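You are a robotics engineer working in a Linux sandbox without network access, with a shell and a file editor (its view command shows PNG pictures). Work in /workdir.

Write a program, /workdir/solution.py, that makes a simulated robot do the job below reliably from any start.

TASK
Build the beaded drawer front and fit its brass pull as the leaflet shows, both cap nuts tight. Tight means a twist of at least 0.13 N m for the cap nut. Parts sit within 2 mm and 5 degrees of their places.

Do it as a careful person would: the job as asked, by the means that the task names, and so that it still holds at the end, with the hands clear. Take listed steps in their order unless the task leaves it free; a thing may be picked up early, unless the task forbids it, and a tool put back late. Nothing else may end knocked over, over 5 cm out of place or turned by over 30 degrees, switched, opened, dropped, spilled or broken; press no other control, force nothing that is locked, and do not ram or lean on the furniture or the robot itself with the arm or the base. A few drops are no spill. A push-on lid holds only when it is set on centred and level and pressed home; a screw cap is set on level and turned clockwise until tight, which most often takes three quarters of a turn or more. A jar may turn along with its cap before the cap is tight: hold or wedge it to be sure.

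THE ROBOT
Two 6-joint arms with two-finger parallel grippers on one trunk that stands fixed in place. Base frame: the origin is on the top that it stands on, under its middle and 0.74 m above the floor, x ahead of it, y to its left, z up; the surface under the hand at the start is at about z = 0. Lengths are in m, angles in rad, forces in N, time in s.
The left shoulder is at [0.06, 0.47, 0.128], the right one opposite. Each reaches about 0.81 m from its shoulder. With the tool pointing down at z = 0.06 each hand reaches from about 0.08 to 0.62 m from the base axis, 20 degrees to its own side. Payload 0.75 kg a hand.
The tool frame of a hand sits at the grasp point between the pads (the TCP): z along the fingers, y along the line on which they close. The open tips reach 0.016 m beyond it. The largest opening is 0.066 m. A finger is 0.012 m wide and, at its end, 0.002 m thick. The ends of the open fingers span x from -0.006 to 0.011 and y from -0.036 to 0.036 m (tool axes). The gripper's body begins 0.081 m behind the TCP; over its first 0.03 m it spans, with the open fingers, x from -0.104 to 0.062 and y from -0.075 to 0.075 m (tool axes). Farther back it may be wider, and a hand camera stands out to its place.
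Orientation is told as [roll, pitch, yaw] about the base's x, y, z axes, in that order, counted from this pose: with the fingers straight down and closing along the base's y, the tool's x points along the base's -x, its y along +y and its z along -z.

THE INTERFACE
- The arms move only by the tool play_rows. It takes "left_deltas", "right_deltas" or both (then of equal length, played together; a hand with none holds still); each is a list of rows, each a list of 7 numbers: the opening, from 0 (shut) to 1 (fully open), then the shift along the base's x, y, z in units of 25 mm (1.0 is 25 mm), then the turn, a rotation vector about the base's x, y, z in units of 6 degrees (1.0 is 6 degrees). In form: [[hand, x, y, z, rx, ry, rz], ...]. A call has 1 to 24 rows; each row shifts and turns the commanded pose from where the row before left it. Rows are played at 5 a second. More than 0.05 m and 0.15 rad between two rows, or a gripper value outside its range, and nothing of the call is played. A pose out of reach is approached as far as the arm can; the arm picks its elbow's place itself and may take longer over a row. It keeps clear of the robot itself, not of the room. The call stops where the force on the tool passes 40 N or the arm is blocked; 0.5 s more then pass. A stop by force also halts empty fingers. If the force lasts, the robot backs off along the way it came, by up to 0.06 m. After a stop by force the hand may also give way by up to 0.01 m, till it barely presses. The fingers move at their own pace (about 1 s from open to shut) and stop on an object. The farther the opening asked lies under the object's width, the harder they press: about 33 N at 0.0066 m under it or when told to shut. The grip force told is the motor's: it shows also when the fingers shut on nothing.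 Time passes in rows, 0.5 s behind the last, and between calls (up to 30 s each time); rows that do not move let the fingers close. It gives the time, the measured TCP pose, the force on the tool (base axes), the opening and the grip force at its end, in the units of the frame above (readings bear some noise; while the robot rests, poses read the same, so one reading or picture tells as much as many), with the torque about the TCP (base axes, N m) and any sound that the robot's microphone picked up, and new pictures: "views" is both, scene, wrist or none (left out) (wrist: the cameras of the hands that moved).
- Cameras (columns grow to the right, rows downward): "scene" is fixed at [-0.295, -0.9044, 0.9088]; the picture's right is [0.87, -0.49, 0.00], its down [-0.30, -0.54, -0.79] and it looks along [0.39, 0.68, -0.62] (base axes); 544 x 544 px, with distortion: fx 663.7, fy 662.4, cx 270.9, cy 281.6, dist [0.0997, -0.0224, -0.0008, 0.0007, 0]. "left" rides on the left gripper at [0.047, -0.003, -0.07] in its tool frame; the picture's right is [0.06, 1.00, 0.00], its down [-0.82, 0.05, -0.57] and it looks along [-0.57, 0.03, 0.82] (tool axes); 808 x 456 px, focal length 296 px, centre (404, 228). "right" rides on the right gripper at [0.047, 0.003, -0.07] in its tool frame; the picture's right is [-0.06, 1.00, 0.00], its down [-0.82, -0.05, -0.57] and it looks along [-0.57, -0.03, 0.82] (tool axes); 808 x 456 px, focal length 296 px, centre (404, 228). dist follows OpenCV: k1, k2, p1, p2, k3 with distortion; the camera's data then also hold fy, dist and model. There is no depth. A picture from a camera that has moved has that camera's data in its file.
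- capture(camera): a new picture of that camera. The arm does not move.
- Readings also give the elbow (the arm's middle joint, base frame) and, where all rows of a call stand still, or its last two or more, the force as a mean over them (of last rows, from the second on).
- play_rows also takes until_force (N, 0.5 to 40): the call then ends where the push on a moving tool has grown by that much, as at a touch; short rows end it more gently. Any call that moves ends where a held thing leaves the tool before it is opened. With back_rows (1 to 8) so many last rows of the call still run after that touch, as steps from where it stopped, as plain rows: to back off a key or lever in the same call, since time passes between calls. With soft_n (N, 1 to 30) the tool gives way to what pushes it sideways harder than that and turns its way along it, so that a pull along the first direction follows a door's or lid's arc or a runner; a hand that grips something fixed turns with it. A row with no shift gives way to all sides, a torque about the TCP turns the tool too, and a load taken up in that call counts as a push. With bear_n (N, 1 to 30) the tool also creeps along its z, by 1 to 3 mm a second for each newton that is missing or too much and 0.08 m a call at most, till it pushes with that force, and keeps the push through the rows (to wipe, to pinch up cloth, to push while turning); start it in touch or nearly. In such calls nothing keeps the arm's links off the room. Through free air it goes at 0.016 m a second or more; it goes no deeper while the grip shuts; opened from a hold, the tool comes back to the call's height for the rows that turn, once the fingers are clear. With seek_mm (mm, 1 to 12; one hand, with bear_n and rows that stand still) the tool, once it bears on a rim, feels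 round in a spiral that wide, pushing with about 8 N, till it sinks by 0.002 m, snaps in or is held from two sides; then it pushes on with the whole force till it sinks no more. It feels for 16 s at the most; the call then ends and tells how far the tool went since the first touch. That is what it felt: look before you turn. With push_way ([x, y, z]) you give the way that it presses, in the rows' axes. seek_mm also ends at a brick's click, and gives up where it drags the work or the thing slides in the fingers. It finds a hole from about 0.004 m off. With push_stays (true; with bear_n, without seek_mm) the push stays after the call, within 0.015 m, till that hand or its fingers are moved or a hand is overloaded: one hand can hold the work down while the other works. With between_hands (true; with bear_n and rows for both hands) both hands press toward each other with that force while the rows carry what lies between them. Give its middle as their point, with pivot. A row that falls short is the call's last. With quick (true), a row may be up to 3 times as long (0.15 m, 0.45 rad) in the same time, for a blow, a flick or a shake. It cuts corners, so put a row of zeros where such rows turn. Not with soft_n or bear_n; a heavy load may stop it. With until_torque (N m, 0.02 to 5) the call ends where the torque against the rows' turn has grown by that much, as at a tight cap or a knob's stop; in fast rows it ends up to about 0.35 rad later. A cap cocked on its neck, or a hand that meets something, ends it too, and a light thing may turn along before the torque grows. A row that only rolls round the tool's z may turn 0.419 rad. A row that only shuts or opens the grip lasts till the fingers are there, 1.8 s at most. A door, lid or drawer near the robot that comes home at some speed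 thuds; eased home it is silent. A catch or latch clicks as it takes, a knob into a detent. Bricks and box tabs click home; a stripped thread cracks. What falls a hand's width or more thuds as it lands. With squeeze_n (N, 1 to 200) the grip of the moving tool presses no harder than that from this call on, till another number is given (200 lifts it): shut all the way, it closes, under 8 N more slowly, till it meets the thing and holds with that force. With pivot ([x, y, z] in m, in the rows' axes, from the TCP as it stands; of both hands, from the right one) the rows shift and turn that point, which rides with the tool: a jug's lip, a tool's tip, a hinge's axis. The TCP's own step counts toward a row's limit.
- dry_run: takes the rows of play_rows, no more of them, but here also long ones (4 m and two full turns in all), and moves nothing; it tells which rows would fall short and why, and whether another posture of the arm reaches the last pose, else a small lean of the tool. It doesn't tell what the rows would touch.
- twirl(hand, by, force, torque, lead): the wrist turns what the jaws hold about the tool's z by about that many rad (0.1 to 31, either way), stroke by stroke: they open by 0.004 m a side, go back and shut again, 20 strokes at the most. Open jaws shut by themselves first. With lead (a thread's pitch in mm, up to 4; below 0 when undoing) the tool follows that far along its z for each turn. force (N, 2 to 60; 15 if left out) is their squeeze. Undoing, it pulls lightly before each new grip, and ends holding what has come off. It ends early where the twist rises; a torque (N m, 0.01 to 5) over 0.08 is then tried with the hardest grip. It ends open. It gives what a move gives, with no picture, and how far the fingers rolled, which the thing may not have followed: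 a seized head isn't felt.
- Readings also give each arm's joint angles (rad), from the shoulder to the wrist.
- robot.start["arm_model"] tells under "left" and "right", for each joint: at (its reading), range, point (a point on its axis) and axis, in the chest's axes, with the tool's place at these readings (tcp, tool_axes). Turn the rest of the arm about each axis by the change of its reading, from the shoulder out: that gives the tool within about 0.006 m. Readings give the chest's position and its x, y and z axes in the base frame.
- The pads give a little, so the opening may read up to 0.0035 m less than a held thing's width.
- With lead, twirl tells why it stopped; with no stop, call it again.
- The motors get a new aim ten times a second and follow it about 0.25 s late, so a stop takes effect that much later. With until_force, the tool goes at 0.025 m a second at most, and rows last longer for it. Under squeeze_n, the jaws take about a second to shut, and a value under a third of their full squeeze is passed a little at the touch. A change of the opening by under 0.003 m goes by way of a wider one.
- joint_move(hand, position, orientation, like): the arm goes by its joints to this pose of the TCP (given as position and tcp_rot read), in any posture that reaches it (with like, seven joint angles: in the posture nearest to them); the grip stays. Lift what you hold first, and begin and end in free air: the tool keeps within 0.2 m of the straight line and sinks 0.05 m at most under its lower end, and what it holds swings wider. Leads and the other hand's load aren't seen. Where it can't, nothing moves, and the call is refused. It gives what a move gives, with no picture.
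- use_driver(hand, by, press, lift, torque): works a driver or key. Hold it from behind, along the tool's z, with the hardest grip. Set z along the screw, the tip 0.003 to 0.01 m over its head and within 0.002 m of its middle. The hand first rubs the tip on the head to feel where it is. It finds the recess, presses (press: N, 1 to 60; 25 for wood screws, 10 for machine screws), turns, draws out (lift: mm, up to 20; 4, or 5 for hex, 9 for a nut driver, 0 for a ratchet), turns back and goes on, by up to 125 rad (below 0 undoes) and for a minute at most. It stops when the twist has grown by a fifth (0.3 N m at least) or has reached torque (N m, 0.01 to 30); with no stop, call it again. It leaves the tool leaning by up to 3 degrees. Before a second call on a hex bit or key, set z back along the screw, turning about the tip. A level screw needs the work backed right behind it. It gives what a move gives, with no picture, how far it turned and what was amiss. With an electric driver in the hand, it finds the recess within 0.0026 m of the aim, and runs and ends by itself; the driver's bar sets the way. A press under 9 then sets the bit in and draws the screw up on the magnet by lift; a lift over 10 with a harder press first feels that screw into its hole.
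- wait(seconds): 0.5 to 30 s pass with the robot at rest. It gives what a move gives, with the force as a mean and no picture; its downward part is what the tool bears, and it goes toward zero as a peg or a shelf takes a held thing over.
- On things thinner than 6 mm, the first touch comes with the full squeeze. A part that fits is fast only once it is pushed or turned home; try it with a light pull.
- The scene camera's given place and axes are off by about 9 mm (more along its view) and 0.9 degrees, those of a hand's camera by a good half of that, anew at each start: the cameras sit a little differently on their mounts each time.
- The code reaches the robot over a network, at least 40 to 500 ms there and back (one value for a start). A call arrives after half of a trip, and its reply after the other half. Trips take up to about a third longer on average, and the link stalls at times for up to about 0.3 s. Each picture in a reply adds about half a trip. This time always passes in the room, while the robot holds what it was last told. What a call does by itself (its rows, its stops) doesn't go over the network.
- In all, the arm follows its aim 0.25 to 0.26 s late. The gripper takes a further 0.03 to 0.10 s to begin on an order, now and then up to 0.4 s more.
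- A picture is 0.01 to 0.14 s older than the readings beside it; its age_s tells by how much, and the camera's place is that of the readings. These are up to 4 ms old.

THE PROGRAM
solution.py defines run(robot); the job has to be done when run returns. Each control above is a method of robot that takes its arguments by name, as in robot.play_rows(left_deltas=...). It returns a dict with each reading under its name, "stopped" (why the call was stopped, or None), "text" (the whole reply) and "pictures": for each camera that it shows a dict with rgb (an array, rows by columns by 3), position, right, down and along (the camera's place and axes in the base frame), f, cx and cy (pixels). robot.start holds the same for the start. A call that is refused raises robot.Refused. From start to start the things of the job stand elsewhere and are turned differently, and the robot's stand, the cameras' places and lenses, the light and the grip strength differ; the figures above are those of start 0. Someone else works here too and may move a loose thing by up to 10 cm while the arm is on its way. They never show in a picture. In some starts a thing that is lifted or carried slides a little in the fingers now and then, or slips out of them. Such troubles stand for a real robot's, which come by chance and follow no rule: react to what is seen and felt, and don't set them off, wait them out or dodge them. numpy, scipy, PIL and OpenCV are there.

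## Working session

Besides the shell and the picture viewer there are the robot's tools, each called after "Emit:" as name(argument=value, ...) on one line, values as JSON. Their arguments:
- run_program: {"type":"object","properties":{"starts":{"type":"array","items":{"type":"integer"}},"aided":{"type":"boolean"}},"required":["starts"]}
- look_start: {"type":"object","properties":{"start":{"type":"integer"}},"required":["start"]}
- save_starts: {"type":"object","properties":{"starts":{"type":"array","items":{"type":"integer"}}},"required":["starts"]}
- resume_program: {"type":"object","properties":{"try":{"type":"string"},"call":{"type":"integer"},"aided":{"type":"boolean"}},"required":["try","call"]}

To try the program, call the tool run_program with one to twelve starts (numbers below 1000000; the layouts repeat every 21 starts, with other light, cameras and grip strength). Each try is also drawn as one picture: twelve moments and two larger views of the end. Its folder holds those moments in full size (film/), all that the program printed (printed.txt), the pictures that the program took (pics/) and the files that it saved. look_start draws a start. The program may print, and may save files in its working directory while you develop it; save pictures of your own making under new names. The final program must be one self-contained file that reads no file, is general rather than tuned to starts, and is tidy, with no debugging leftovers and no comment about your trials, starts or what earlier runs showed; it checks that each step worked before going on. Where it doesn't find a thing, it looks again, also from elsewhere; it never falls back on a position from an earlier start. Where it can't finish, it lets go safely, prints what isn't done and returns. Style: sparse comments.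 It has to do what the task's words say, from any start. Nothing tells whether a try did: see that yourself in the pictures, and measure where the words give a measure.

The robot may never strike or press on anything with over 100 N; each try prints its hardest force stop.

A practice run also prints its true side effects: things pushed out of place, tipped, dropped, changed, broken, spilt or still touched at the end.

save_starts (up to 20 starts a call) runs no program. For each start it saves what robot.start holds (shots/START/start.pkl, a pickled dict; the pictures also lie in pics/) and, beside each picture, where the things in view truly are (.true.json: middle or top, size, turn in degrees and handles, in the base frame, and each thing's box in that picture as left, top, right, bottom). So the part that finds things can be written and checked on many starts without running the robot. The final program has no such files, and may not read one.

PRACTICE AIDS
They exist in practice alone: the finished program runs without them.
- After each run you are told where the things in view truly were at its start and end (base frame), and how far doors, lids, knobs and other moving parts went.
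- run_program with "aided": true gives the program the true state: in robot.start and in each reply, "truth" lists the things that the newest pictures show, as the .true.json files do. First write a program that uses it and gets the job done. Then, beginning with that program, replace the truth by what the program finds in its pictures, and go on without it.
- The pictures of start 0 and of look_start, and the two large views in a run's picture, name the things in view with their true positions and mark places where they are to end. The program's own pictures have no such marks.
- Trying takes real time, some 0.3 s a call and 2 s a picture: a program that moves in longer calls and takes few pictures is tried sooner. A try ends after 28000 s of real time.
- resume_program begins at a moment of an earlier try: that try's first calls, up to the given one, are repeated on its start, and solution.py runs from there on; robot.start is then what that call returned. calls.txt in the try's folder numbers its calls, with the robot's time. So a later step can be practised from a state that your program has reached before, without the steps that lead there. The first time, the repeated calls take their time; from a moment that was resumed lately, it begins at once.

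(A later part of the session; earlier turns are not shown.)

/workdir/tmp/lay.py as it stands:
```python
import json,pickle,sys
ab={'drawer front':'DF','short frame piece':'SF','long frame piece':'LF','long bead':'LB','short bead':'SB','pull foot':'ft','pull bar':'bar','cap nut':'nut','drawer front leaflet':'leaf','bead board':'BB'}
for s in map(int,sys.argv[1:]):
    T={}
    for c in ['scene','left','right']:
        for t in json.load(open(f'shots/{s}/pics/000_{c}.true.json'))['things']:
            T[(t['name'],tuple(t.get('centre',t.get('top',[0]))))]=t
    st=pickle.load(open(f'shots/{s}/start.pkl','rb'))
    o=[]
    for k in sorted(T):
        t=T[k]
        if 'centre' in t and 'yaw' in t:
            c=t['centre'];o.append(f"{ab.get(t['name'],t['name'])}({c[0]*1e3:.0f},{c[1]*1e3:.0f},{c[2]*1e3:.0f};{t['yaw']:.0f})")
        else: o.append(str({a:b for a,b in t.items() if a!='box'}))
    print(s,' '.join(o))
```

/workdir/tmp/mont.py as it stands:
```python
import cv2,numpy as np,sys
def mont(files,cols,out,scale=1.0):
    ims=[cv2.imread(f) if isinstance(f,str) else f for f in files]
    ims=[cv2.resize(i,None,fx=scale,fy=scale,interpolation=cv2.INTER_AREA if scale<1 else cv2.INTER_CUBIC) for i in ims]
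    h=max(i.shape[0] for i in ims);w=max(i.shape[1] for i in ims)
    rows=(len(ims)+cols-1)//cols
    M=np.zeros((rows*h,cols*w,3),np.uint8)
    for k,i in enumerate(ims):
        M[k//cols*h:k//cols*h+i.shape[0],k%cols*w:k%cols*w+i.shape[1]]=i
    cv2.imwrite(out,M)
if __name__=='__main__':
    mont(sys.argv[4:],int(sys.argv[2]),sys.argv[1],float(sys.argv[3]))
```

```bash
cd /workdir; python3 tmp/lay.py 20 0 21 42 1 22 23 | sed 's/{[^}]*}//g'; python3 - <<'E'
import pickle
for s in list(range(24))+[42]:
    st=pickle.load(open(f'shots/{s}/start.pkl','rb'))
    p=st['pictures']
    print(s,st['left_position'],st['left_tcp_rot'],st['right_position'],st['right_tcp_rot'],p['scene']['position'], st['arm_model']['left']['point'][0],st['chest position'],p['left']['f'],p['right']['f'],p['left']['rgb'].shape,'dist' in p['left'],p['scene']['f'],p['scene']['rgb'].shape)
E
```

```text
20 BB(360,-355,7;-90) nut(262,-443,13;-90) nut(262,-383,13;-90) DF(335,-25,31;-13) frame board(360,245,5;-90) LB(428,-355,17;-90) LB(468,-355,17;-90) LF(395,245,13;-90) LF(465,245,13;-90) bar(330,-355,17;-90) ft(181,-367,10;174) ft(622,-333,10;152) SB(388,-415,17;-90) SB(388,-295,17;-90) SF(146,260,7;85) SF(255,245,13;-90)
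0 BB(343,-260,7;-86) nut(247,-295,13;-86) nut(251,-355,13;-86) DF(330,45,31;-90) leaf(623,-50,133;-87) LB(411,-256,17;-86) LB(451,-253,17;-86) LF(395,345,13;-90) LF(465,345,13;-90) bar(313,-262,17;-86) ft(190,87,10;-89) ft(456,-10,10;-74) SB(367,-198,17;-86) SB(375,-318,17;-86) SF(126,236,7;98) SF(292,355,13;124)
21 BB(343,-260,7;-86) nut(247,-295,13;-86) nut(251,-354,13;-86) DF(330,45,31;-90) leaf(623,-50,133;-87) LB(411,-255,17;-86) LB(451,-253,17;-86) LF(395,345,13;-90) LF(465,345,13;-90) bar(313,-262,17;-86) ft(190,87,10;-89) ft(456,-10,10;-74) SB(367,-198,17;-86) SB(375,-318,17;-86) SF(126,236,7;98) SF(292,355,13;124)
42 BB(343,-260,7;-86)  nut(247,-295,13;-86) nut(251,-354,13;-86) DF(330,45,31;-90) LB(411,-255,17;-86) LB(451,-253,17;-86) LF(395,345,13;-90) LF(465,345,13;-90) bar(313,-262,17;-86) ft(190,87,10;-89) ft(456,-10,10;-74) SB(367,-198,17;-86) SB(375,-318,17;-86) SF(126,236,7;98) SF(292,355,13;124)
1 nut(243,-449,13;-93) nut(260,-405,13;-117) DF(347,-41,31;-178)   LB(414,-371,17;-93) LB(454,-374,17;-93) LF(391,263,13;-88) LF(461,266,13;-88) bar(316,-366,17;-93) ft(253,-173,10;-52) ft(448,-192,10;-72) SB(370,-429,17;-93) SB(378,-309,17;-93) SF(73,225,7;-117) SF(251,258,13;-88)
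22 nut(243,-450,13;-93) nut(260,-405,13;-117) DF(347,-42,31;-178)   LB(414,-372,17;-93) LB(454,-374,17;-93) LF(391,263,13;-88) LF(461,266,13;-88) bar(316,-366,17;-93) ft(253,-173,10;-52) ft(448,-192,10;-72) SB(370,-429,17;-93) SB(377,-309,17;-93) SF(73,225,7;-117) SF(251,258,13;-88)
23 BB(360,-155,7;-90) nut(278,-197,13;-128) nut(290,-240,13;-26) DF(335,141,31;-88) leaf(646,108,133;-93) LB(428,-155,17;-90) LB(468,-155,17;-90) LF(372,443,13;-95) LF(442,437,13;-95) bar(330,-155,17;-90) ft(105,-174,10;-109) ft(199,183,10;-112) SB(388,-215,17;-90) SB(388,-95,17;-90) SF(232,455,13;-95) SF(302,449,13;-95)
0 [0.3511, 0.0274, 0.2115] [0.018, 0.012, -0.007] [0.3155, -0.2758, 0.3172] [-0.012, 0.014, 0.002] [-0.295  -0.9044  0.9088] [0.06, 0.47, -0.048] [0.0, 0.0, 0.128] 295.9 295.9 (456, 808, 3) False 663.7 (544, 544, 3)
1 [0.396, 0.4689, 0.2915] [0.002, 0.021, 0.002] [0.2796, -0.4324, 0.298] [-0.005, 0.016, 0.0] [0.0115 0.5911 0.9949] [0.06, 0.47, -0.048] [0.0001, 0.0, 0.1279] 295.9 295.9 (456, 808, 3) False 510.0 (544, 544, 3)
2 [0.3567, 0.2173, 0.213] [0.016, 0.016, -0.003] [0.3284, -0.1261, 0.2124] [-0.016, 0.014, 0.009] [-0.1821 -0.3641  0.7584] [0.06, 0.47, -0.048] [0.0, -0.0, 0.128] 295.9 295.9 (456, 808, 3) False 485.4 (544, 544, 3)
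3 [0.3422, 0.0856, 0.2116] [0.019, 0.014, -0.005] [0.3218, -0.1463, 0.2657] [-0.014, 0.012, 0.007] [-0.1992  0.8656  1.0502] [0.06, 0.47, -0.048] [-0.0, -0.0, 0.1282] 295.9 295.9 (456, 808, 3) False 734.1 (544, 544, 3)
4 [0.3502, 0.0374, 0.2112] [0.019, 0.014, -0.007] [0.2805, -0.3458, 0.3084] [-0.007, 0.016, 0.003] [0.0727 0.5862 0.9072] [0.06, 0.47, -0.048] [0.0003, -0.0002, 0.1279] 295.9 295.9 (456, 808, 3) False 530.6 (544, 544, 3)
5 [0.287, 0.0128, 0.2107] [0.021, 0.011, -0.009] [0.3319, -0.2546, 0.2371] [-0.013, 0.015, 0.004] [ 0.0636 -0.87    0.4239] [0.06, 0.47, -0.048] [0.0, 0.0001, 0.128] 295.9 295.9 (456, 808, 3) False 697.4 (544, 544, 3)
6 [0.3941, 0.472, 0.2017] [0.0, 0.021, 0.0] [0.3607, -0.4713, 0.3103] [-0.001, 0.019, 0.004] [ 0.2311 -0.9307  0.3856] [0.06, 0.47, -0.048] [0.0001, -0.0, 0.128] 295.9 295.9 (456, 808, 3) False 621.9 (544, 544, 3)
7 [0.3286, 0.1286, 0.2126] [0.016, 0.014, -0.007] [0.3568, -0.2162, 0.2136] [-0.012, 0.014, 0.007] [0.1109 0.8741 0.6382] [0.06, 0.47, -0.048] [0.0001, 0.0001, 0.1279] 295.9 295.9 (456, 808, 3) False 619.5 (544, 544, 3)
8 [0.2868, 0.0351, 0.2625] [0.019, 0.011, -0.005] [0.3602, -0.2791, 0.2677] [-0.009, 0.019, 0.005] [ 0.1037 -0.5951  0.8419] [0.06, 0.47, -0.048] [0.0001, 0.0001, 0.128] 295.9 295.9 (456, 808, 3) False 608.2 (544, 544, 3)
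9 [0.3232, 0.1445, 0.2601] [0.017, 0.014, -0.003] [0.3228, -0.1396, 0.213] [-0.016, 0.014, 0.007] [-0.001  -0.9249  0.7769] [0.06, 0.47, -0.048] [-0.0001, -0.0001, 0.1281] 295.9 295.9 (456, 808, 3) False 734.1 (544, 544, 3)
10 [0.3231, 0.1418, 0.213] [0.016, 0.012, -0.005] [0.3196, -0.1486, 0.2135] [-0.014, 0.012, 0.009] [-0.2908  0.7789  1.1019] [0.06, 0.47, -0.048] [-0.0002, 0.0, 0.128] 295.9 295.9 (456, 808, 3) False 734.1 (544, 544, 3)
11 [0.3501, 0.0404, 0.2117] [0.021, 0.014, -0.005] [0.2877, -0.2063, 0.3139] [-0.014, 0.012, 0.005] [0.0356 0.4649 0.9028] [0.06, 0.47, -0.048] [0.0, -0.0, 0.128] 295.9 295.9 (456, 808, 3) False 533.7 (544, 544, 3)
12 [0.3384, 0.1015, 0.2416] [0.017, 0.014, -0.004] [0.321, -0.1454, 0.26] [-0.016, 0.014, 0.009] [-0.3233 -0.729   0.8125] [0.06, 0.47, -0.048] [0.0001, 0.0001, 0.128] 295.9 295.9 (456, 808, 3) False 734.1 (544, 544, 3)
13 [0.3395, 0.0944, 0.2128] [0.019, 0.014, -0.005] [0.2813, -0.2145, 0.2925] [-0.014, 0.014, 0.005] [ 0.139  -0.8262  0.4546] [0.06, 0.47, -0.048] [0.0001, -0.0, 0.128] 295.9 295.9 (456, 808, 3) False 734.1 (544, 544, 3)
14 [0.3418, 0.0855, 0.2118] [0.017, 0.014, -0.005] [0.3537, -0.221, 0.2134] [-0.014, 0.015, -0.005] [-0.5873 -0.7496  0.5777] [0.06, 0.47, -0.048] [0.0001, 0.0, 0.1282] 295.9 295.9 (456, 808, 3) False 659.3 (544, 544, 3)
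15 [0.374, 0.1865, 0.2138] [0.014, 0.016, -0.003] [0.328, -0.1282, 0.2138] [-0.017, 0.014, 0.007] [-0.6692 -0.6167  0.4963] [0.06, 0.47, -0.048] [0.0002, -0.0, 0.1279] 295.9 295.9 (456, 808, 3) False 622.9 (544, 544, 3)
16 [0.3463, 0.063, 0.2114] [0.017, 0.014, -0.005] [0.2819, -0.2141, 0.3034] [-0.014, 0.012, 0.004] [0.0366 0.3604 1.0468] [0.06, 0.47, -0.048] [0.0, 0.0, 0.128] 295.9 295.9 (456, 808, 3) False 505.3 (544, 544, 3)
17 [0.3237, 0.1402, 0.2127] [0.016, 0.012, -0.003] [0.3184, -0.1505, 0.2131] [-0.015, 0.01, 0.007] [-0.1899 -0.3483  0.8517] [0.06, 0.47, -0.048] [-0.0001, 0.0, 0.128] 295.9 295.9 (456, 808, 3) False 505.8 (544, 544, 3)
18 [0.2942, 0.1968, 0.2951] [0.016, 0.012, -0.004] [0.3406, -0.0863, 0.2125] [-0.019, 0.014, 0.009] [ 0.0447 -1.0629  0.3903] [0.06, 0.47, -0.048] [0.0001, 0.0001, 0.1281] 295.9 295.9 (456, 808, 3) False 734.1 (544, 544, 3)
19 [0.3942, 0.469, 0.2017] [0.002, 0.021, -0.002] [0.3261, -0.3689, 0.3215] [-0.007, 0.014, 0.0] [ 0.0347 -0.8615  0.4732] [0.06, 0.47, -0.048] [-0.0001, -0.0, 0.1281] 295.9 295.9 (456, 808, 3) False 607.9 (544, 544, 3)
20 [0.2876, 0.008, 0.2123] [0.021, 0.01, -0.007] [0.2775, -0.3129, 0.307] [-0.009, 0.014, 0.003] [ 0.078  -0.8935  0.5493] [0.06, 0.47, -0.048] [-0.0001, 0.0, 0.1283] 295.9 295.9 (456, 808, 3) False 632.8 (544, 544, 3)
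21 [0.3512, 0.0284, 0.2112] [0.02, 0.014, -0.007] [0.3311, -0.33, 0.3146] [-0.009, 0.015, 0.002] [-0.2955 -0.4836  0.7864] [0.06, 0.47, -0.048] [0.0, 0.0, 0.1281] 295.9 295.9 (456, 808, 3) False 462.6 (544, 544, 3)
22 [0.3954, 0.4687, 0.2525] [0.002, 0.021, 0.0] [0.3434, -0.4454, 0.2596] [-0.004, 0.016, 0.0] [-0.2351  0.5044  0.9685] [0.06, 0.47, -0.048] [-0.0001, 0.0, 0.1279] 295.9 295.9 (456, 808, 3) False 576.1 (544, 544, 3)
23 [0.3265, 0.1353, 0.2126] [0.018, 0.014, -0.003] [0.3375, -0.098, 0.2118] [-0.018, 0.014, 0.011] [-0.2077  0.8162  1.1174] [0.06, 0.47, -0.048] [0.0001, 0.0002, 0.1279] 295.9 295.9 (456, 808, 3) False 734.1 (544, 544, 3)
42 [0.2853, 0.0425, 0.2612] [0.018, 0.011, -0.005] [0.3308, -0.2564, 0.2838] [-0.014, 0.014, 0.005] [-0.5649  0.8645  1.4511] [0.06, 0.47, -0.048] [-0.0, -0.0, 0.128] 295.9 295.9 (456, 808, 3) False 734.1 (544, 544, 3)
```

```bash
cd /workdir; mkdir -p dev; cat > dev/probe_base.py <<'E'
import numpy as np, pickle, time
from scipy.spatial.transform import Rotation as Rot
R0=np.diag([-1.,1.,-1.])
def rpy2R(r): return Rot.from_euler('xyz',r).as_matrix()@R0
def R2rpy(R): return Rot.from_matrix(R@R0).as_euler('xyz')
class P:
    def __init__(s,robot):
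        s.r=robot; s.last=robot.start; s.log=[]; s.grip={'left':1.,'right':1.}
        s.cmd={h:(np.array(s.last[h+'_position']),rpy2R(s.last[h+'_tcp_rot'])) for h in('left','right')}
        s.rec('start',{},robot.start)
    def rec(s,name,kw,out):
        s.log.append(dict(name=name,kw=kw,out=out,cmd={h:(v[0].copy(),v[1].copy()) for h,v in s.cmd.items()}))
        s.last={**s.last,**out}
    def call(s,name,**kw):
        out=getattr(s.r,name)(**kw); s.rec(name,kw,out); return out
    def pose(s,h): return np.array(s.last[h+'_position']),rpy2R(s.last[h+'_tcp_rot'])
    def move(s,h,p,R=None,grip=None,step=0.03,astep=0.12,hold=0,views='none',**kw):
        p0,Ra=s.cmd[h]; R=Ra if R is None else R; p=np.array(p,float)
        if grip is not None: s.grip[h]=grip
        d=p-p0; rv=Rot.from_matrix(R@Ra.T).as_rotvec()
        n=max(1,int(np.ceil(max(np.linalg.norm(d)/step,np.linalg.norm(rv)/astep))))
        rows=[[s.grip[h],*(d/n/0.025),*(rv/n/np.radians(6))]]*n+[[s.grip[h],0,0,0,0,0,0]]*hold
        s.cmd[h]=(p,R)
        while rows:
            out=s.call('play_rows',**{h+'_deltas':[list(map(float,r)) for r in rows[:24]]},views=views if len(rows)<=24 else 'none',**kw); rows=rows[24:]
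            if out['stopped']: print('STOP',out['stopped']); break
        q,Q=s.pose(h)
        print(h,'cmd',p.round(4),R2rpy(R).round(3),'err mm',((q-p)*1e3).round(1),'deg',np.degrees(Rot.from_matrix(Q@R.T).as_rotvec()).round(2),'F',s.last[h+'_ft_force'],'w',s.last[h+'_grip_width'],'t',s.last['t'])
        return out
    def save(s): pickle.dump(s.log,open('log.pkl','wb'))
E
cat dev/probe_base.py > solution.py; cat >> solution.py <<'E'
def run(robot):
    p=P(robot)
    try:
        p.move('right',[0.3,-0.4,0.3])
        R=rpy2R([0,-np.radians(45),0])
        for y,z in[(0.06,0.2),(-0.08,0.2),(-0.08,0.15),(0.06,0.15),(0.0,0.11)]:
            x=0.527+z*0.58-0.09
            o=p.move('left',[x,y,z+0.03],R,views='wrist',hold=1)
        print(o['text'])
        R=rpy2R([0,0,0])
        p.move('left',[0.36,0.045,0.2],R,views='wrist',hold=1)
        p.move('left',[0.34,0.045,0.10],R,views='wrist',hold=1)
        p.move('left',[0.34,0.34,0.15],R,views='wrist',hold=1)
        R=rpy2R([0,-np.radians(45),0])
        for y,z in[(-0.18,0.2),(-0.18,0.15),(-0.16,0.11)]:
            x=0.527+z*0.58-0.09
            o=p.move('right',[x,y,z+0.03],R,views='wrist',hold=1)
        R=rpy2R([0,0,0])
        p.move('right',[0.36,-0.26,0.15],R,views='wrist',hold=1)
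        p.move('right',[0.40,-0.26,0.07],R,views='wrist',hold=1)
        o=p.move('right',[0.29,-0.30,0.07],R,views='both',hold=1)
        print(o['text'])
    finally: p.save()
E
```

```text
(no output)
```

Emit:
run_program(starts=[0], aided=true)

```text
start 0: the program ran to its end; ended at 30 s after 15 calls; force stops 0; side effects: none; picture: runs/003_start0/film.png
truly, at the start (base frame, m): drawer front middle [0.33, 0.045, 0.031], turned -90.0 degrees; short frame piece middle [0.292, 0.355, 0.013], turned 124.0 degrees; long frame piece middle [0.395, 0.345, 0.013], turned -90.0 degrees; long bead middle [0.451, -0.253, 0.017], turned -86.0 degrees; short bead middle [0.367, -0.198, 0.017], turned -86.0 degrees; pull foot middle [0.19, 0.087, 0.01], turned -89.0 degrees; short frame piece middle [0.126, 0.236, 0.007], turned 98.0 degrees; long frame piece middle [0.465, 0.345, 0.013], turned -90.0 degrees; long bead middle [0.411, -0.256, 0.017], turned -86.0 degrees; short bead middle [0.375, -0.318, 0.017], turned -86.0 degrees; pull foot middle [0.456, -0.01, 0.01], turned -74.0 degrees; pull bar middle [0.313, -0.262, 0.017], turned -86.0 degrees; cap nut middle [0.247, -0.295, 0.013], turned -86.0 degrees; cap nut middle [0.251, -0.355, 0.013], turned -86.0 degrees; drawer front leaflet middle [0.623, -0.05, 0.133], turned -87.0 degrees; bead board middle [0.343, -0.26, 0.007], turned -86.0 degrees
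truly, at the end (base frame, m): drawer front middle [0.33, 0.045, 0.031], turned -90.0 degrees; short frame piece middle [0.292, 0.355, 0.013], turned 124.0 degrees; long frame piece middle [0.395, 0.345, 0.013], turned -90.0 degrees; long bead middle [0.451, -0.253, 0.017], turned -86.0 degrees; short bead middle [0.367, -0.198, 0.017], turned -86.0 degrees; pull foot middle [0.19, 0.087, 0.01], turned -89.0 degrees; short frame piece middle [0.126, 0.236, 0.007], turned 98.0 degrees; long frame piece middle [0.465, 0.345, 0.013], turned -90.0 degrees; long bead middle [0.411, -0.256, 0.017], turned -86.0 degrees; short bead middle [0.375, -0.318, 0.017], turned -86.0 degrees; pull foot middle [0.456, -0.01, 0.01], turned -74.0 degrees; pull bar middle [0.313, -0.262, 0.017], turned -86.0 degrees; cap nut middle [0.247, -0.295, 0.013], turned -86.0 degrees; cap nut middle [0.251, -0.355, 0.013], turned -86.0 degrees; bead board middle [0.343, -0.26, 0.007], turned -86.0 degrees; frame board middle [0.36, 0.345, 0.005], turned -90.0 degrees
e: 0.0
left_joint angles: [0.862, 0.398, 0.0, 1.511, -0.798, 0.827, 1.279]
left_elbow: [0.175, 0.3429, 0.3834]
right_position: [0.2987, -0.3973, 0.2986]
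right_tcp_rot: [-0.007, 0.016, 0.001]
right_ft_force: [3.5, 2.2, 2.4]
right_ft_torque: [0.02, 0.05, -0.11]
right_grip_width: 0.066
right_grasp_force: 0.1
right_joint angles: [0.297, -0.325, 0.0, 1.669, -0.002, 1.815, 0.295]
right_elbow: [0.0235, -0.4804, 0.4332]
left joints allow a turn about the tool's z of: [4.363, -1.745]
chest position: [0.0, 0.0, 0.128]
chest axes: [[1.0, 0.0, 0.0], [0.0, 1.0, 0.0], [0.0, 0.0, 1.0]]
left cmd [0.36  0.045 0.2  ] [0. 0. 0.] err mm [ -3.4 118.8  -5.9] deg [ 0.4   0.69 -0.29] F [0.4, -2.1, -4.5] w 0.0659 t 12.9
left cmd [0.34  0.045 0.1  ] [0. 0. 0.] err mm [ -0.4 121.4   7.9] deg [-0.92 -0.69 -0.29] F [1.6, 0.4, 3.9] w 0.0659 t 14.7
left cmd [0.34 0.34 0.15] [0. 0. 0.] err mm [ -2.2 118.4   6. ] deg [-1.2   0.29  0.  ] F [6.9, -1.6, -0.6] w 0.0659 t 17.7
right cmd [ 0.553 -0.18   0.23 ] [ 0.    -0.785  0.   ] err mm [-2.9 -5.1 -6.9] deg [-0.87  0.87  0.24] F [-8.0, -7.3, -3.0] w 0.066 t 21.1
right cmd [ 0.524 -0.18   0.18 ] [ 0.    -0.785  0.   ] err mm [ -0.1  -1.6 -12.2] deg [-1.08  1.1   0.27] F [9.7, 8.2, 0.4] w 0.066 t 22.5
right cmd [ 0.5008 -0.16    0.14  ] [ 0.    -0.785  0.   ] err mm [ 0.1 -2.1  0.5] deg [-0.2   0.08  0.2 ] F [1.4, 0.2, 3.9] w 0.066 t 24.0
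right cmd [ 0.36 -0.26  0.15] [0. 0. 0.] err mm [-0.6  0.3 -2.2] deg [-0.23  0.11  0.  ] F [7.1, 6.4, 1.2] w 0.066 t 26.4
right cmd [ 0.4  -0.26  0.07] [0. 0. 0.] err mm [-3.   0.2  3.9] deg [ 0.29 -0.52  0.  ] F [0.4, 1.8, 3.3] w 0.066 t 28.1
right cmd [ 0.29 -0.3   0.07] [0. 0. 0.] err mm [-1.5 -3.7  1.5] deg [0.   0.06 0.  ] F [7.3, 4.3, -1.7] w 0.066 t 29.9
t: 29.9
left_position: [0.3371, 0.4586, 0.1563]
left_tcp_rot: [-0.021, 0.005, 0.0]
left_ft_force: [4.1, -0.9, -0.2]
left_ft_torque: [0.04, -0.07, 0.07]
left_grip_width: 0.0659
left_grasp_force: 0.1
left_joint angles: [0.026, -0.234, 0.0, 2.066, 0.023, 1.314, 0.019]
left_elbow: [0.0468, 0.4697, 0.4331]
right_position: [0.2885, -0.3037, 0.0715]
right_tcp_rot: [0.0, 0.001, 0.0]
right_ft_force: [7.3, 4.3, -1.7]
right_ft_torque: [-0.03, 0.04, 0.1]
right_grip_width: 0.066
right_grasp_force: 0.1
right_joint angles: [0.628, -0.098, 0.0, 2.236, 0.0, 1.005, 0.628]
right_elbow: [0.0835, -0.453, 0.4346]
right joints allow a turn about the tool's z of: [2.443, -3.665]
chest position: [0.0, 0.0, 0.128]
chest axes: [[1.0, 0.0, 0.0], [0.0, 1.0, 0.0], [0.0, 0.0, 1.0]]
```

```bash
cd /workdir; ls runs/003_start0 runs/003_start0/*/ ; head -12 runs/003_start0/printed.txt; cat runs/003_start0/calls.txt | cut -c1-200
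```

```text
runs/003_start0:
calls.txt
film
film.png
log.pkl
pics
printed.txt
solution.py

runs/003_start0/film/:
00_0s.png
01_6s.png
02_6s.png
03_13s.png
04_13s.png
05_21s.png
06_21s.png
07_27s.png
08_27s.png
09_30s.png
10_30s.png
11_30s.png

runs/003_start0/pics/:
000_left.json
000_left.png
000_right.json
000_right.png
000_scene.json
000_scene.png
002_left.json
002_left.png
003_left.json
003_left.png
005_left.json
005_left.png
006_left.json
006_left.png
007_left.json
007_left.png
008_left.json
008_left.png
010_left.json
010_left.png
011_left.json
011_left.png
012_right.json
012_right.png
014_right.json
014_right.png
015_right.json
015_right.png
016_right.json
016_right.png
018_right.json
018_right.png
019_right.json
019_right.png
019_scene.json
019_scene.png
right cmd [ 0.3 -0.4  0.3] [-0.012  0.014  0.002] err mm [-0.4  3.3 -0.4] deg [ 0.29  0.11 -0.18] F [5.0, 2.6, 4.0] w 0.066 t 1.7
left cmd [0.553 0.06  0.23 ] [ 0.    -0.785  0.   ] err mm [ -1.6  -1.5 -13.2] deg [ 0.96  1.15 -1.14] F [0.1, 0.1, -2.6] w 0.0659 t 4.2
left cmd [ 0.553 -0.08   0.23 ] [ 0.    -0.785  0.   ] err mm [ -0.8 118.8  -3.9] deg [ 0.29  0.31 -0.92] F [1.7, -2.5, 1.3] w 0.0659 t 5.4
left cmd [ 0.524 -0.08   0.18 ] [ 0.    -0.785  0.   ] err mm [ -0.5 119.5 -14.3] deg [ 0.95  0.87 -0.97] F [12.9, -15.6, 1.3] w 0.0659 t 6.8
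left cmd [0.524 0.06  0.18 ] [ 0.    -0.785  0.   ] err mm [ -2.2 117.3  -6.5] deg [ 0.09  0.71 -0.72] F [8.1, -8.2, 1.1] w 0.0659 t 8.8
left cmd [0.5008 0.     0.14  ] [ 0.    -0.785  0.   ] err mm [ -4.7 122.7   0.6] deg [ 0.    0.19 -0.97] F [-3.6, 7.7, 0.6] w 0.0659 t 10.4
t: 10.4
left_position: [0.4961, 0.1227, 0.1406]
left_tcp_rot: [0.0, -0.782, -0.017]
left_ft_force: [-3.6, 7.7, 0.6]
left_ft_torque: [0.0, 0.04, -0.05]
left_grip_width: 0.0659
1 1.7 s play_rows
2 4.2 s play_rows
3 5.4 s play_rows
4 6.8 s play_rows
5 8.8 s play_rows
6 10.4 s play_rows
7 12.9 s play_rows
8 14.7 s play_rows
9 17.7 s play_rows
10 21.1 s play_rows
11 22.5 s play_rows
12 24.0 s play_rows
13 26.4 s play_rows
14 28.1 s play_rows
15 29.9 s play_rows
```

View /workdir/runs/003_start0/film.png

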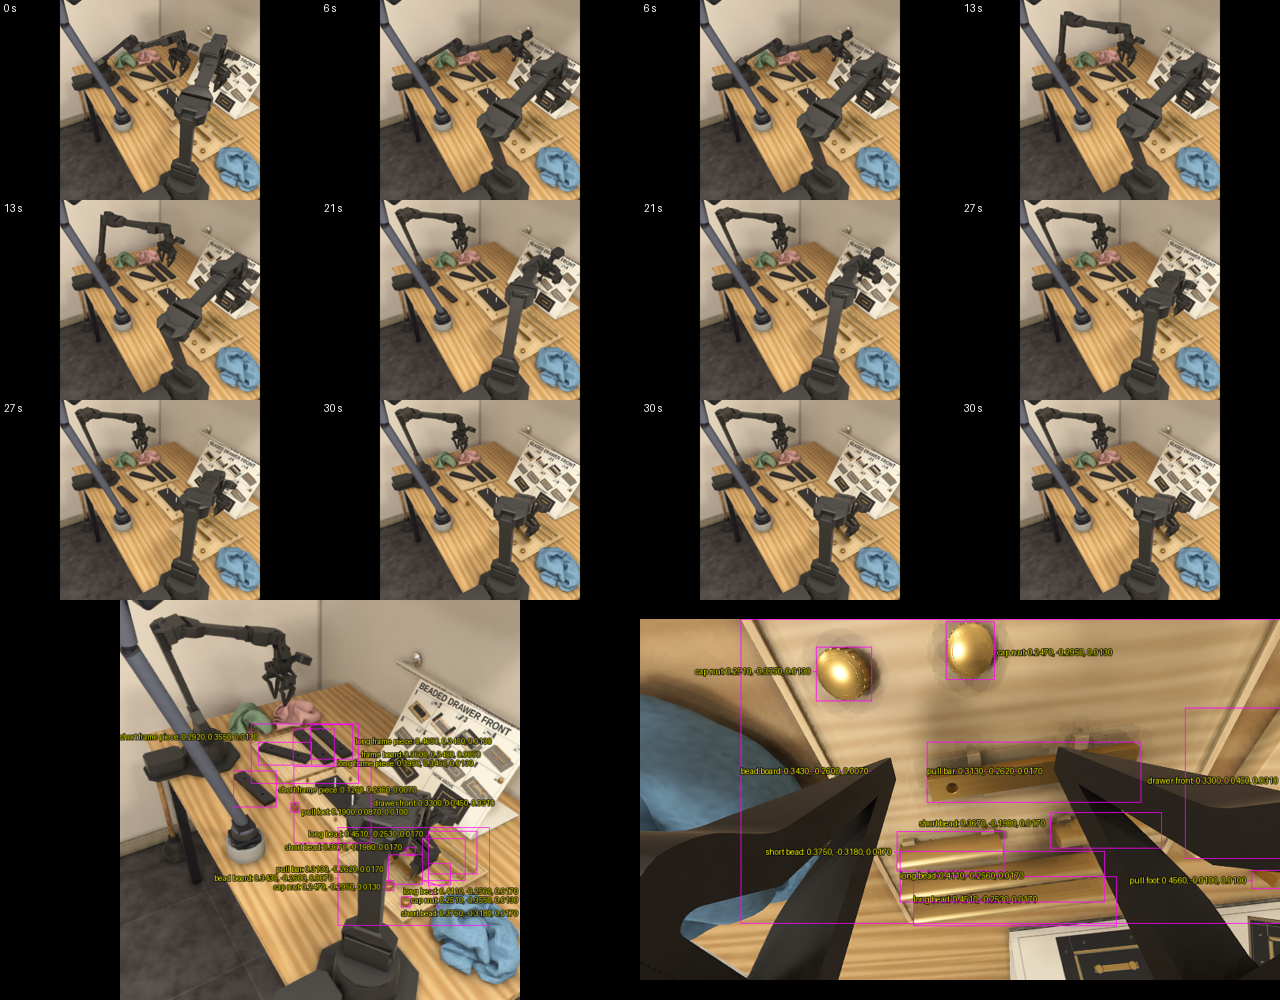

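```bash
cd /workdir; python3 - <<'E'
import cv2,sys
sys.path.insert(0,'tmp')
from mont import mont
d='runs/003_start0/pics/'
mont([cv2.rotate(cv2.imread(d+f+'.png'),cv2.ROTATE_180) for f in ['002_left','003_left','005_left','007_left','012_right','014_right']],2,'tmp/a.png')
E
```

```text
(no output)
```

View /workdir/tmp/a.png

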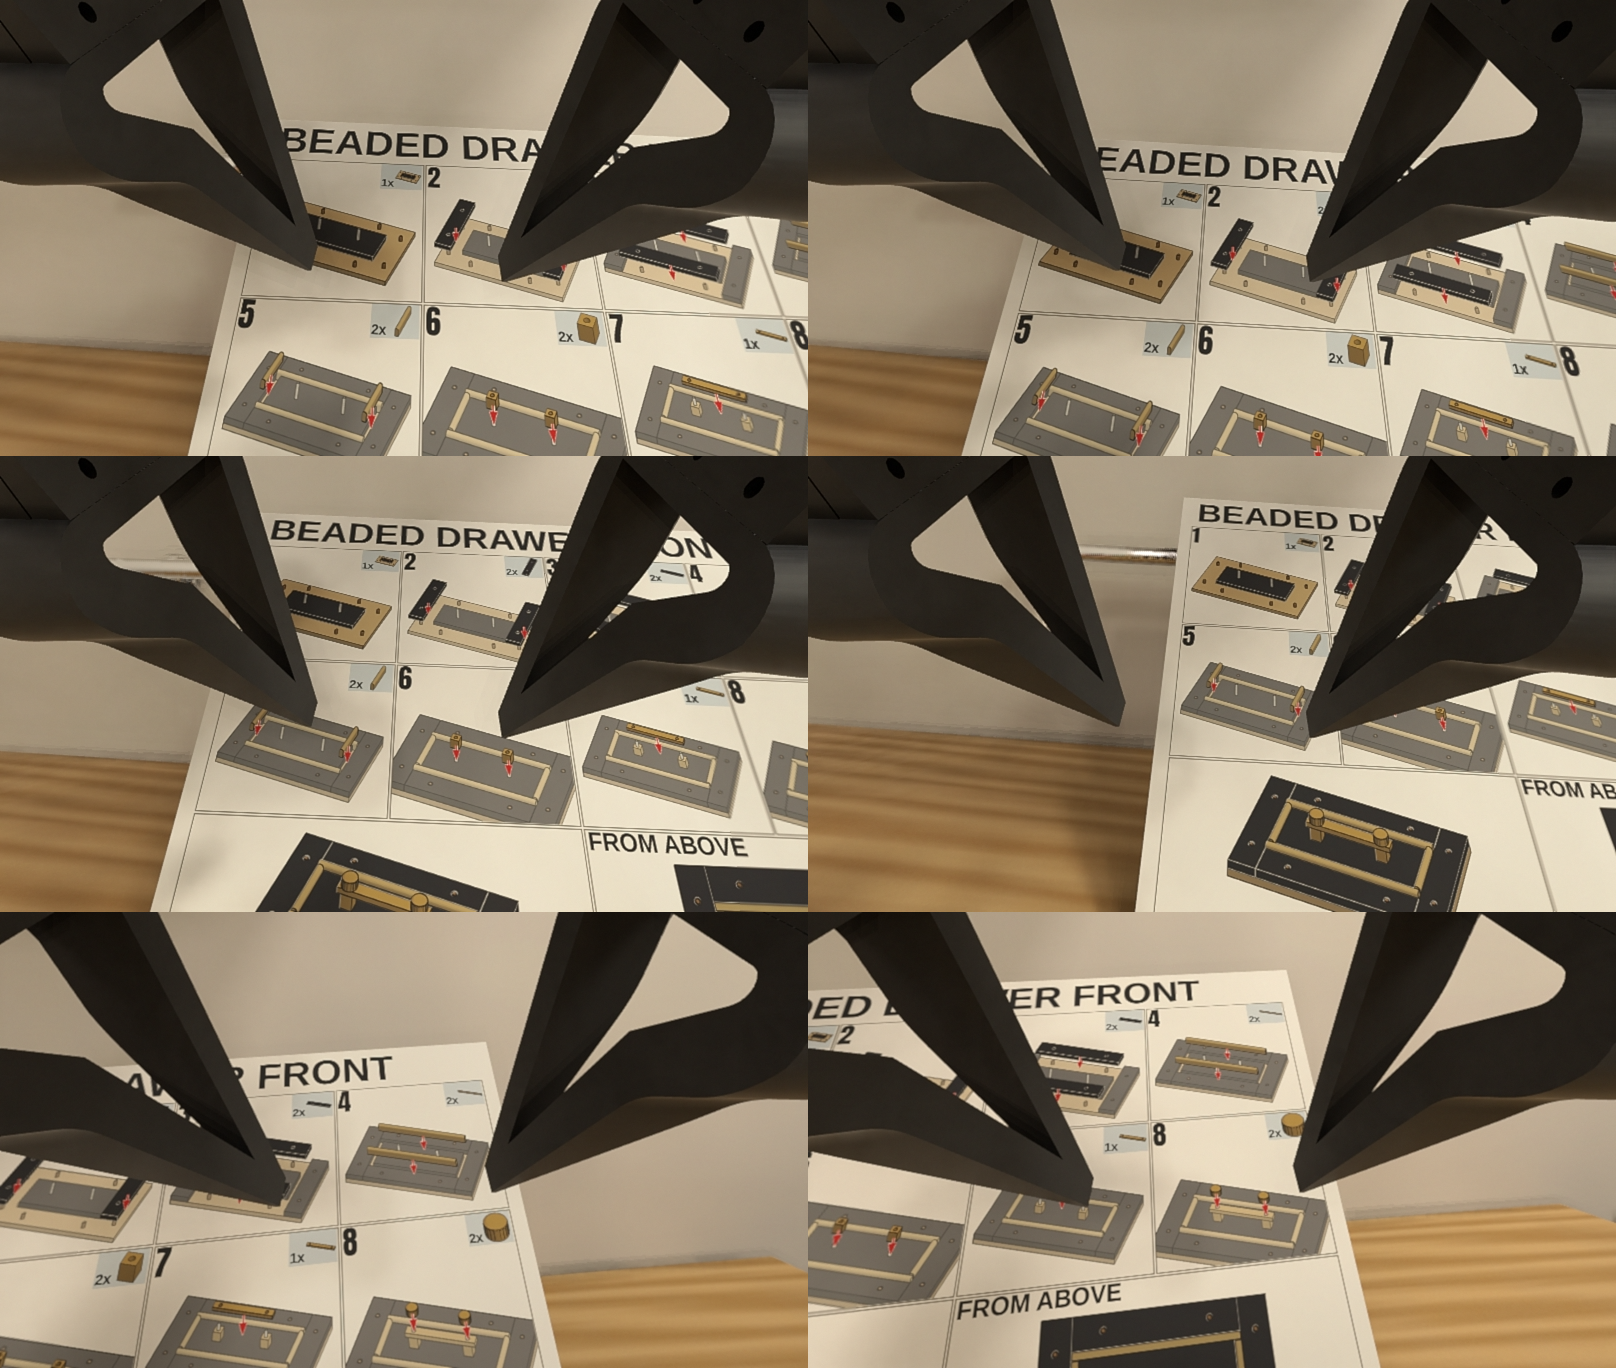

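```bash
cd /workdir; python3 - <<'E'
import cv2,sys
sys.path.insert(0,'tmp')
from mont import mont
d='runs/003_start0/pics/'
mont([cv2.rotate(cv2.imread(d+f+'.png'),cv2.ROTATE_180) for f in ['015_right','008_left','010_left','016_right','018_right','019_right']],2,'tmp/a.png')
E
```

```text
(no output)
```

View /workdir/tmp/a.png

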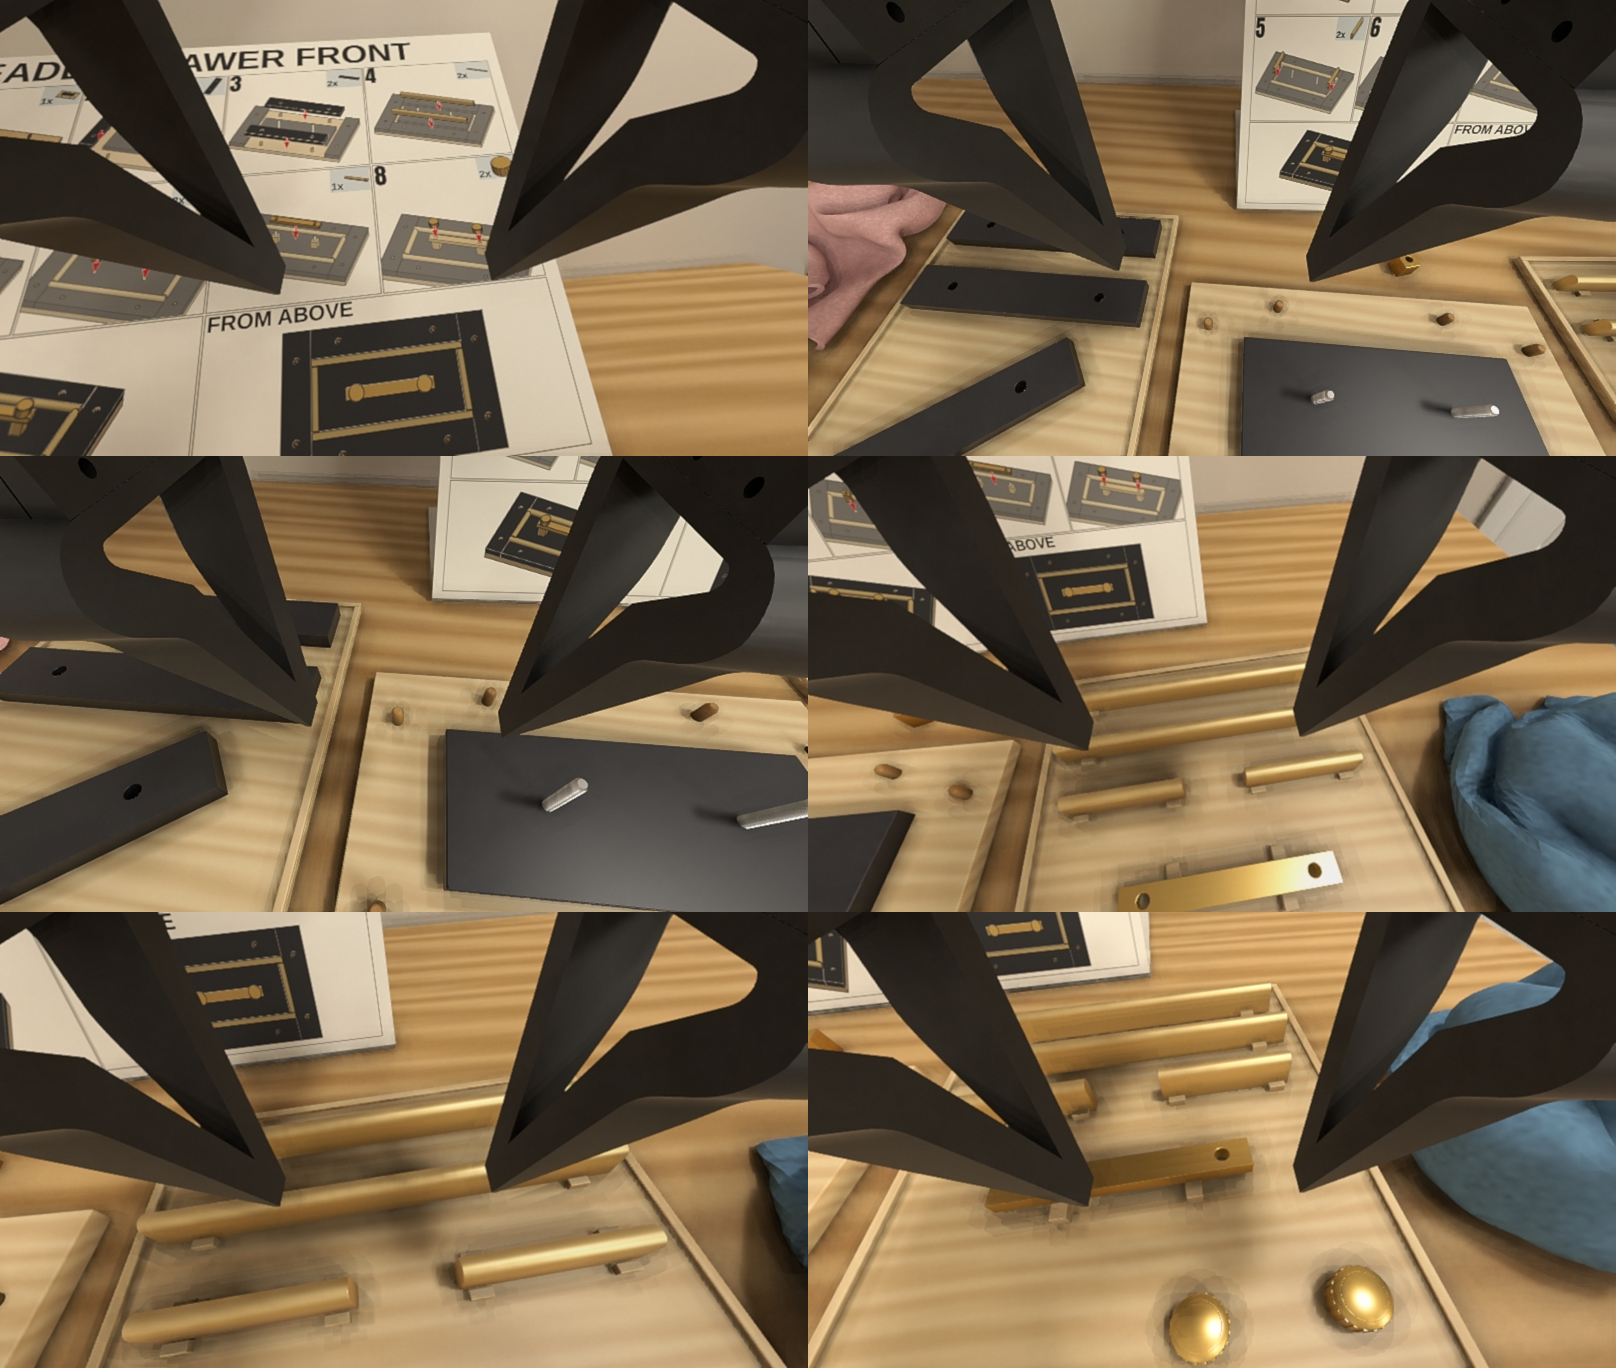

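```bash
cd /workdir; cat > dev/kin.py <<'E'
class Kin:
    def __init__(s,m,chest=(0,0,0.128)):
        idx=[i for i,a in enumerate(m['axis']) if np.linalg.norm(a)>0.5]
        s.idx=idx
        s.at=np.array(m['at'])[idx]; s.pt=np.array(m['point'])[idx]+chest
        ax=np.array(m['axis'])[idx]; s.ax=ax/np.linalg.norm(ax,axis=1)[:,None]
        s.rng=np.array(m['range'])[idx]
        s.T0=np.eye(4); u,_,v=np.linalg.svd(np.array(m['tool_axes']).T); s.T0[:3,:3]=u@v; s.T0[:3,3]=np.array(m['tcp'])+chest
    def fk(s,q,jac=False):
        T=np.eye(4); A=[];Pp=[]
        for a,p,d in zip(s.ax,s.pt,np.asarray(q)-s.at):
            A.append(T[:3,:3]@a); Pp.append(T[:3,:3]@p+T[:3,3])
            M=np.eye(4); M[:3,:3]=Rot.from_rotvec(a*d).as_matrix(); M[:3,3]=p-M[:3,:3]@p
            T=T@M
        T=T@s.T0
        if not jac: return T
        A=np.array(A);Pp=np.array(Pp)
        return T,np.vstack([np.cross(A,T[:3,3]-Pp).T,A.T]),A,Pp
    def ik(s,p,R,q):
        q=np.array(q,float)
        for _ in range(60):
            T,J,_,_=s.fk(q,True)
            e=np.r_[p-T[:3,3],Rot.from_matrix(R@T[:3,:3].T).as_rotvec()]
            if np.abs(e).max()<1e-7: break
            d=np.linalg.solve(J.T@J+1e-6*np.eye(6),J.T@e); q+=d*min(1,0.3/np.abs(d).max())
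        return q,np.abs(e).max()
E
cat dev/probe_base.py dev/kin.py > solution.py; cat >> solution.py <<'E'
def run(robot):
    import os,multiprocessing
    print('cpus',os.cpu_count(),os.getcwd(),time.time())
    p=P(robot); rng=np.random.default_rng(1)
    real=print
    try:
        p.move('right',[0.3,-0.4,0.25],rpy2R([0,0,0]))
        for h,ys,yaws in(('left',(0.0,0.16),(-150,60)),('right',(-0.12,0.0),(-60,150))):
            t0=time.time()
            for k,yaw in enumerate(np.linspace(*yaws,14)):
                a=np.radians(yaw); z=rng.uniform(0.09,0.2)
                c=np.array([0.33,0.045 if h=='left' else -0.02])+np.array([np.cos(a),np.sin(a)])*rng.uniform(0.0,0.03)+rng.normal(0,0.015,2)
                if h=='left': c[1]+=0.03
                R=rpy2R([rng.normal(0,0.08),rng.normal(0,0.08),a])
                sh=np.array([0.06,0.47 if h=='left' else -0.47]); d=c-sh; L=np.linalg.norm(d); c=sh+d*min(1,0.515/L)
                p.move(h,[c[0],c[1],z],R,views='wrist',hold=1)
            print('tour',time.time()-t0)
            t0=time.time()
            c=np.array([0.3,0.08 if h=='left' else -0.08,0.12]); R=rpy2R([0,0,0])
            p.move(h,c,R)
            p.call('wait',seconds=1);p.call('wait',seconds=2);p.call('wait',seconds=4)
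            for ax in range(3):
                for d in [2]*6+[-2]*12+[2]*6:
                    c=c+np.eye(3)[ax]*d*1e-3; p.move(h,c,R)
            print('steps',time.time()-t0)
            p.move(h,[0.3,0.4 if h=='left' else -0.4,0.25],R)
    finally: p.save()
    print('.\n'*300)
E
```

```text
(no output)
```

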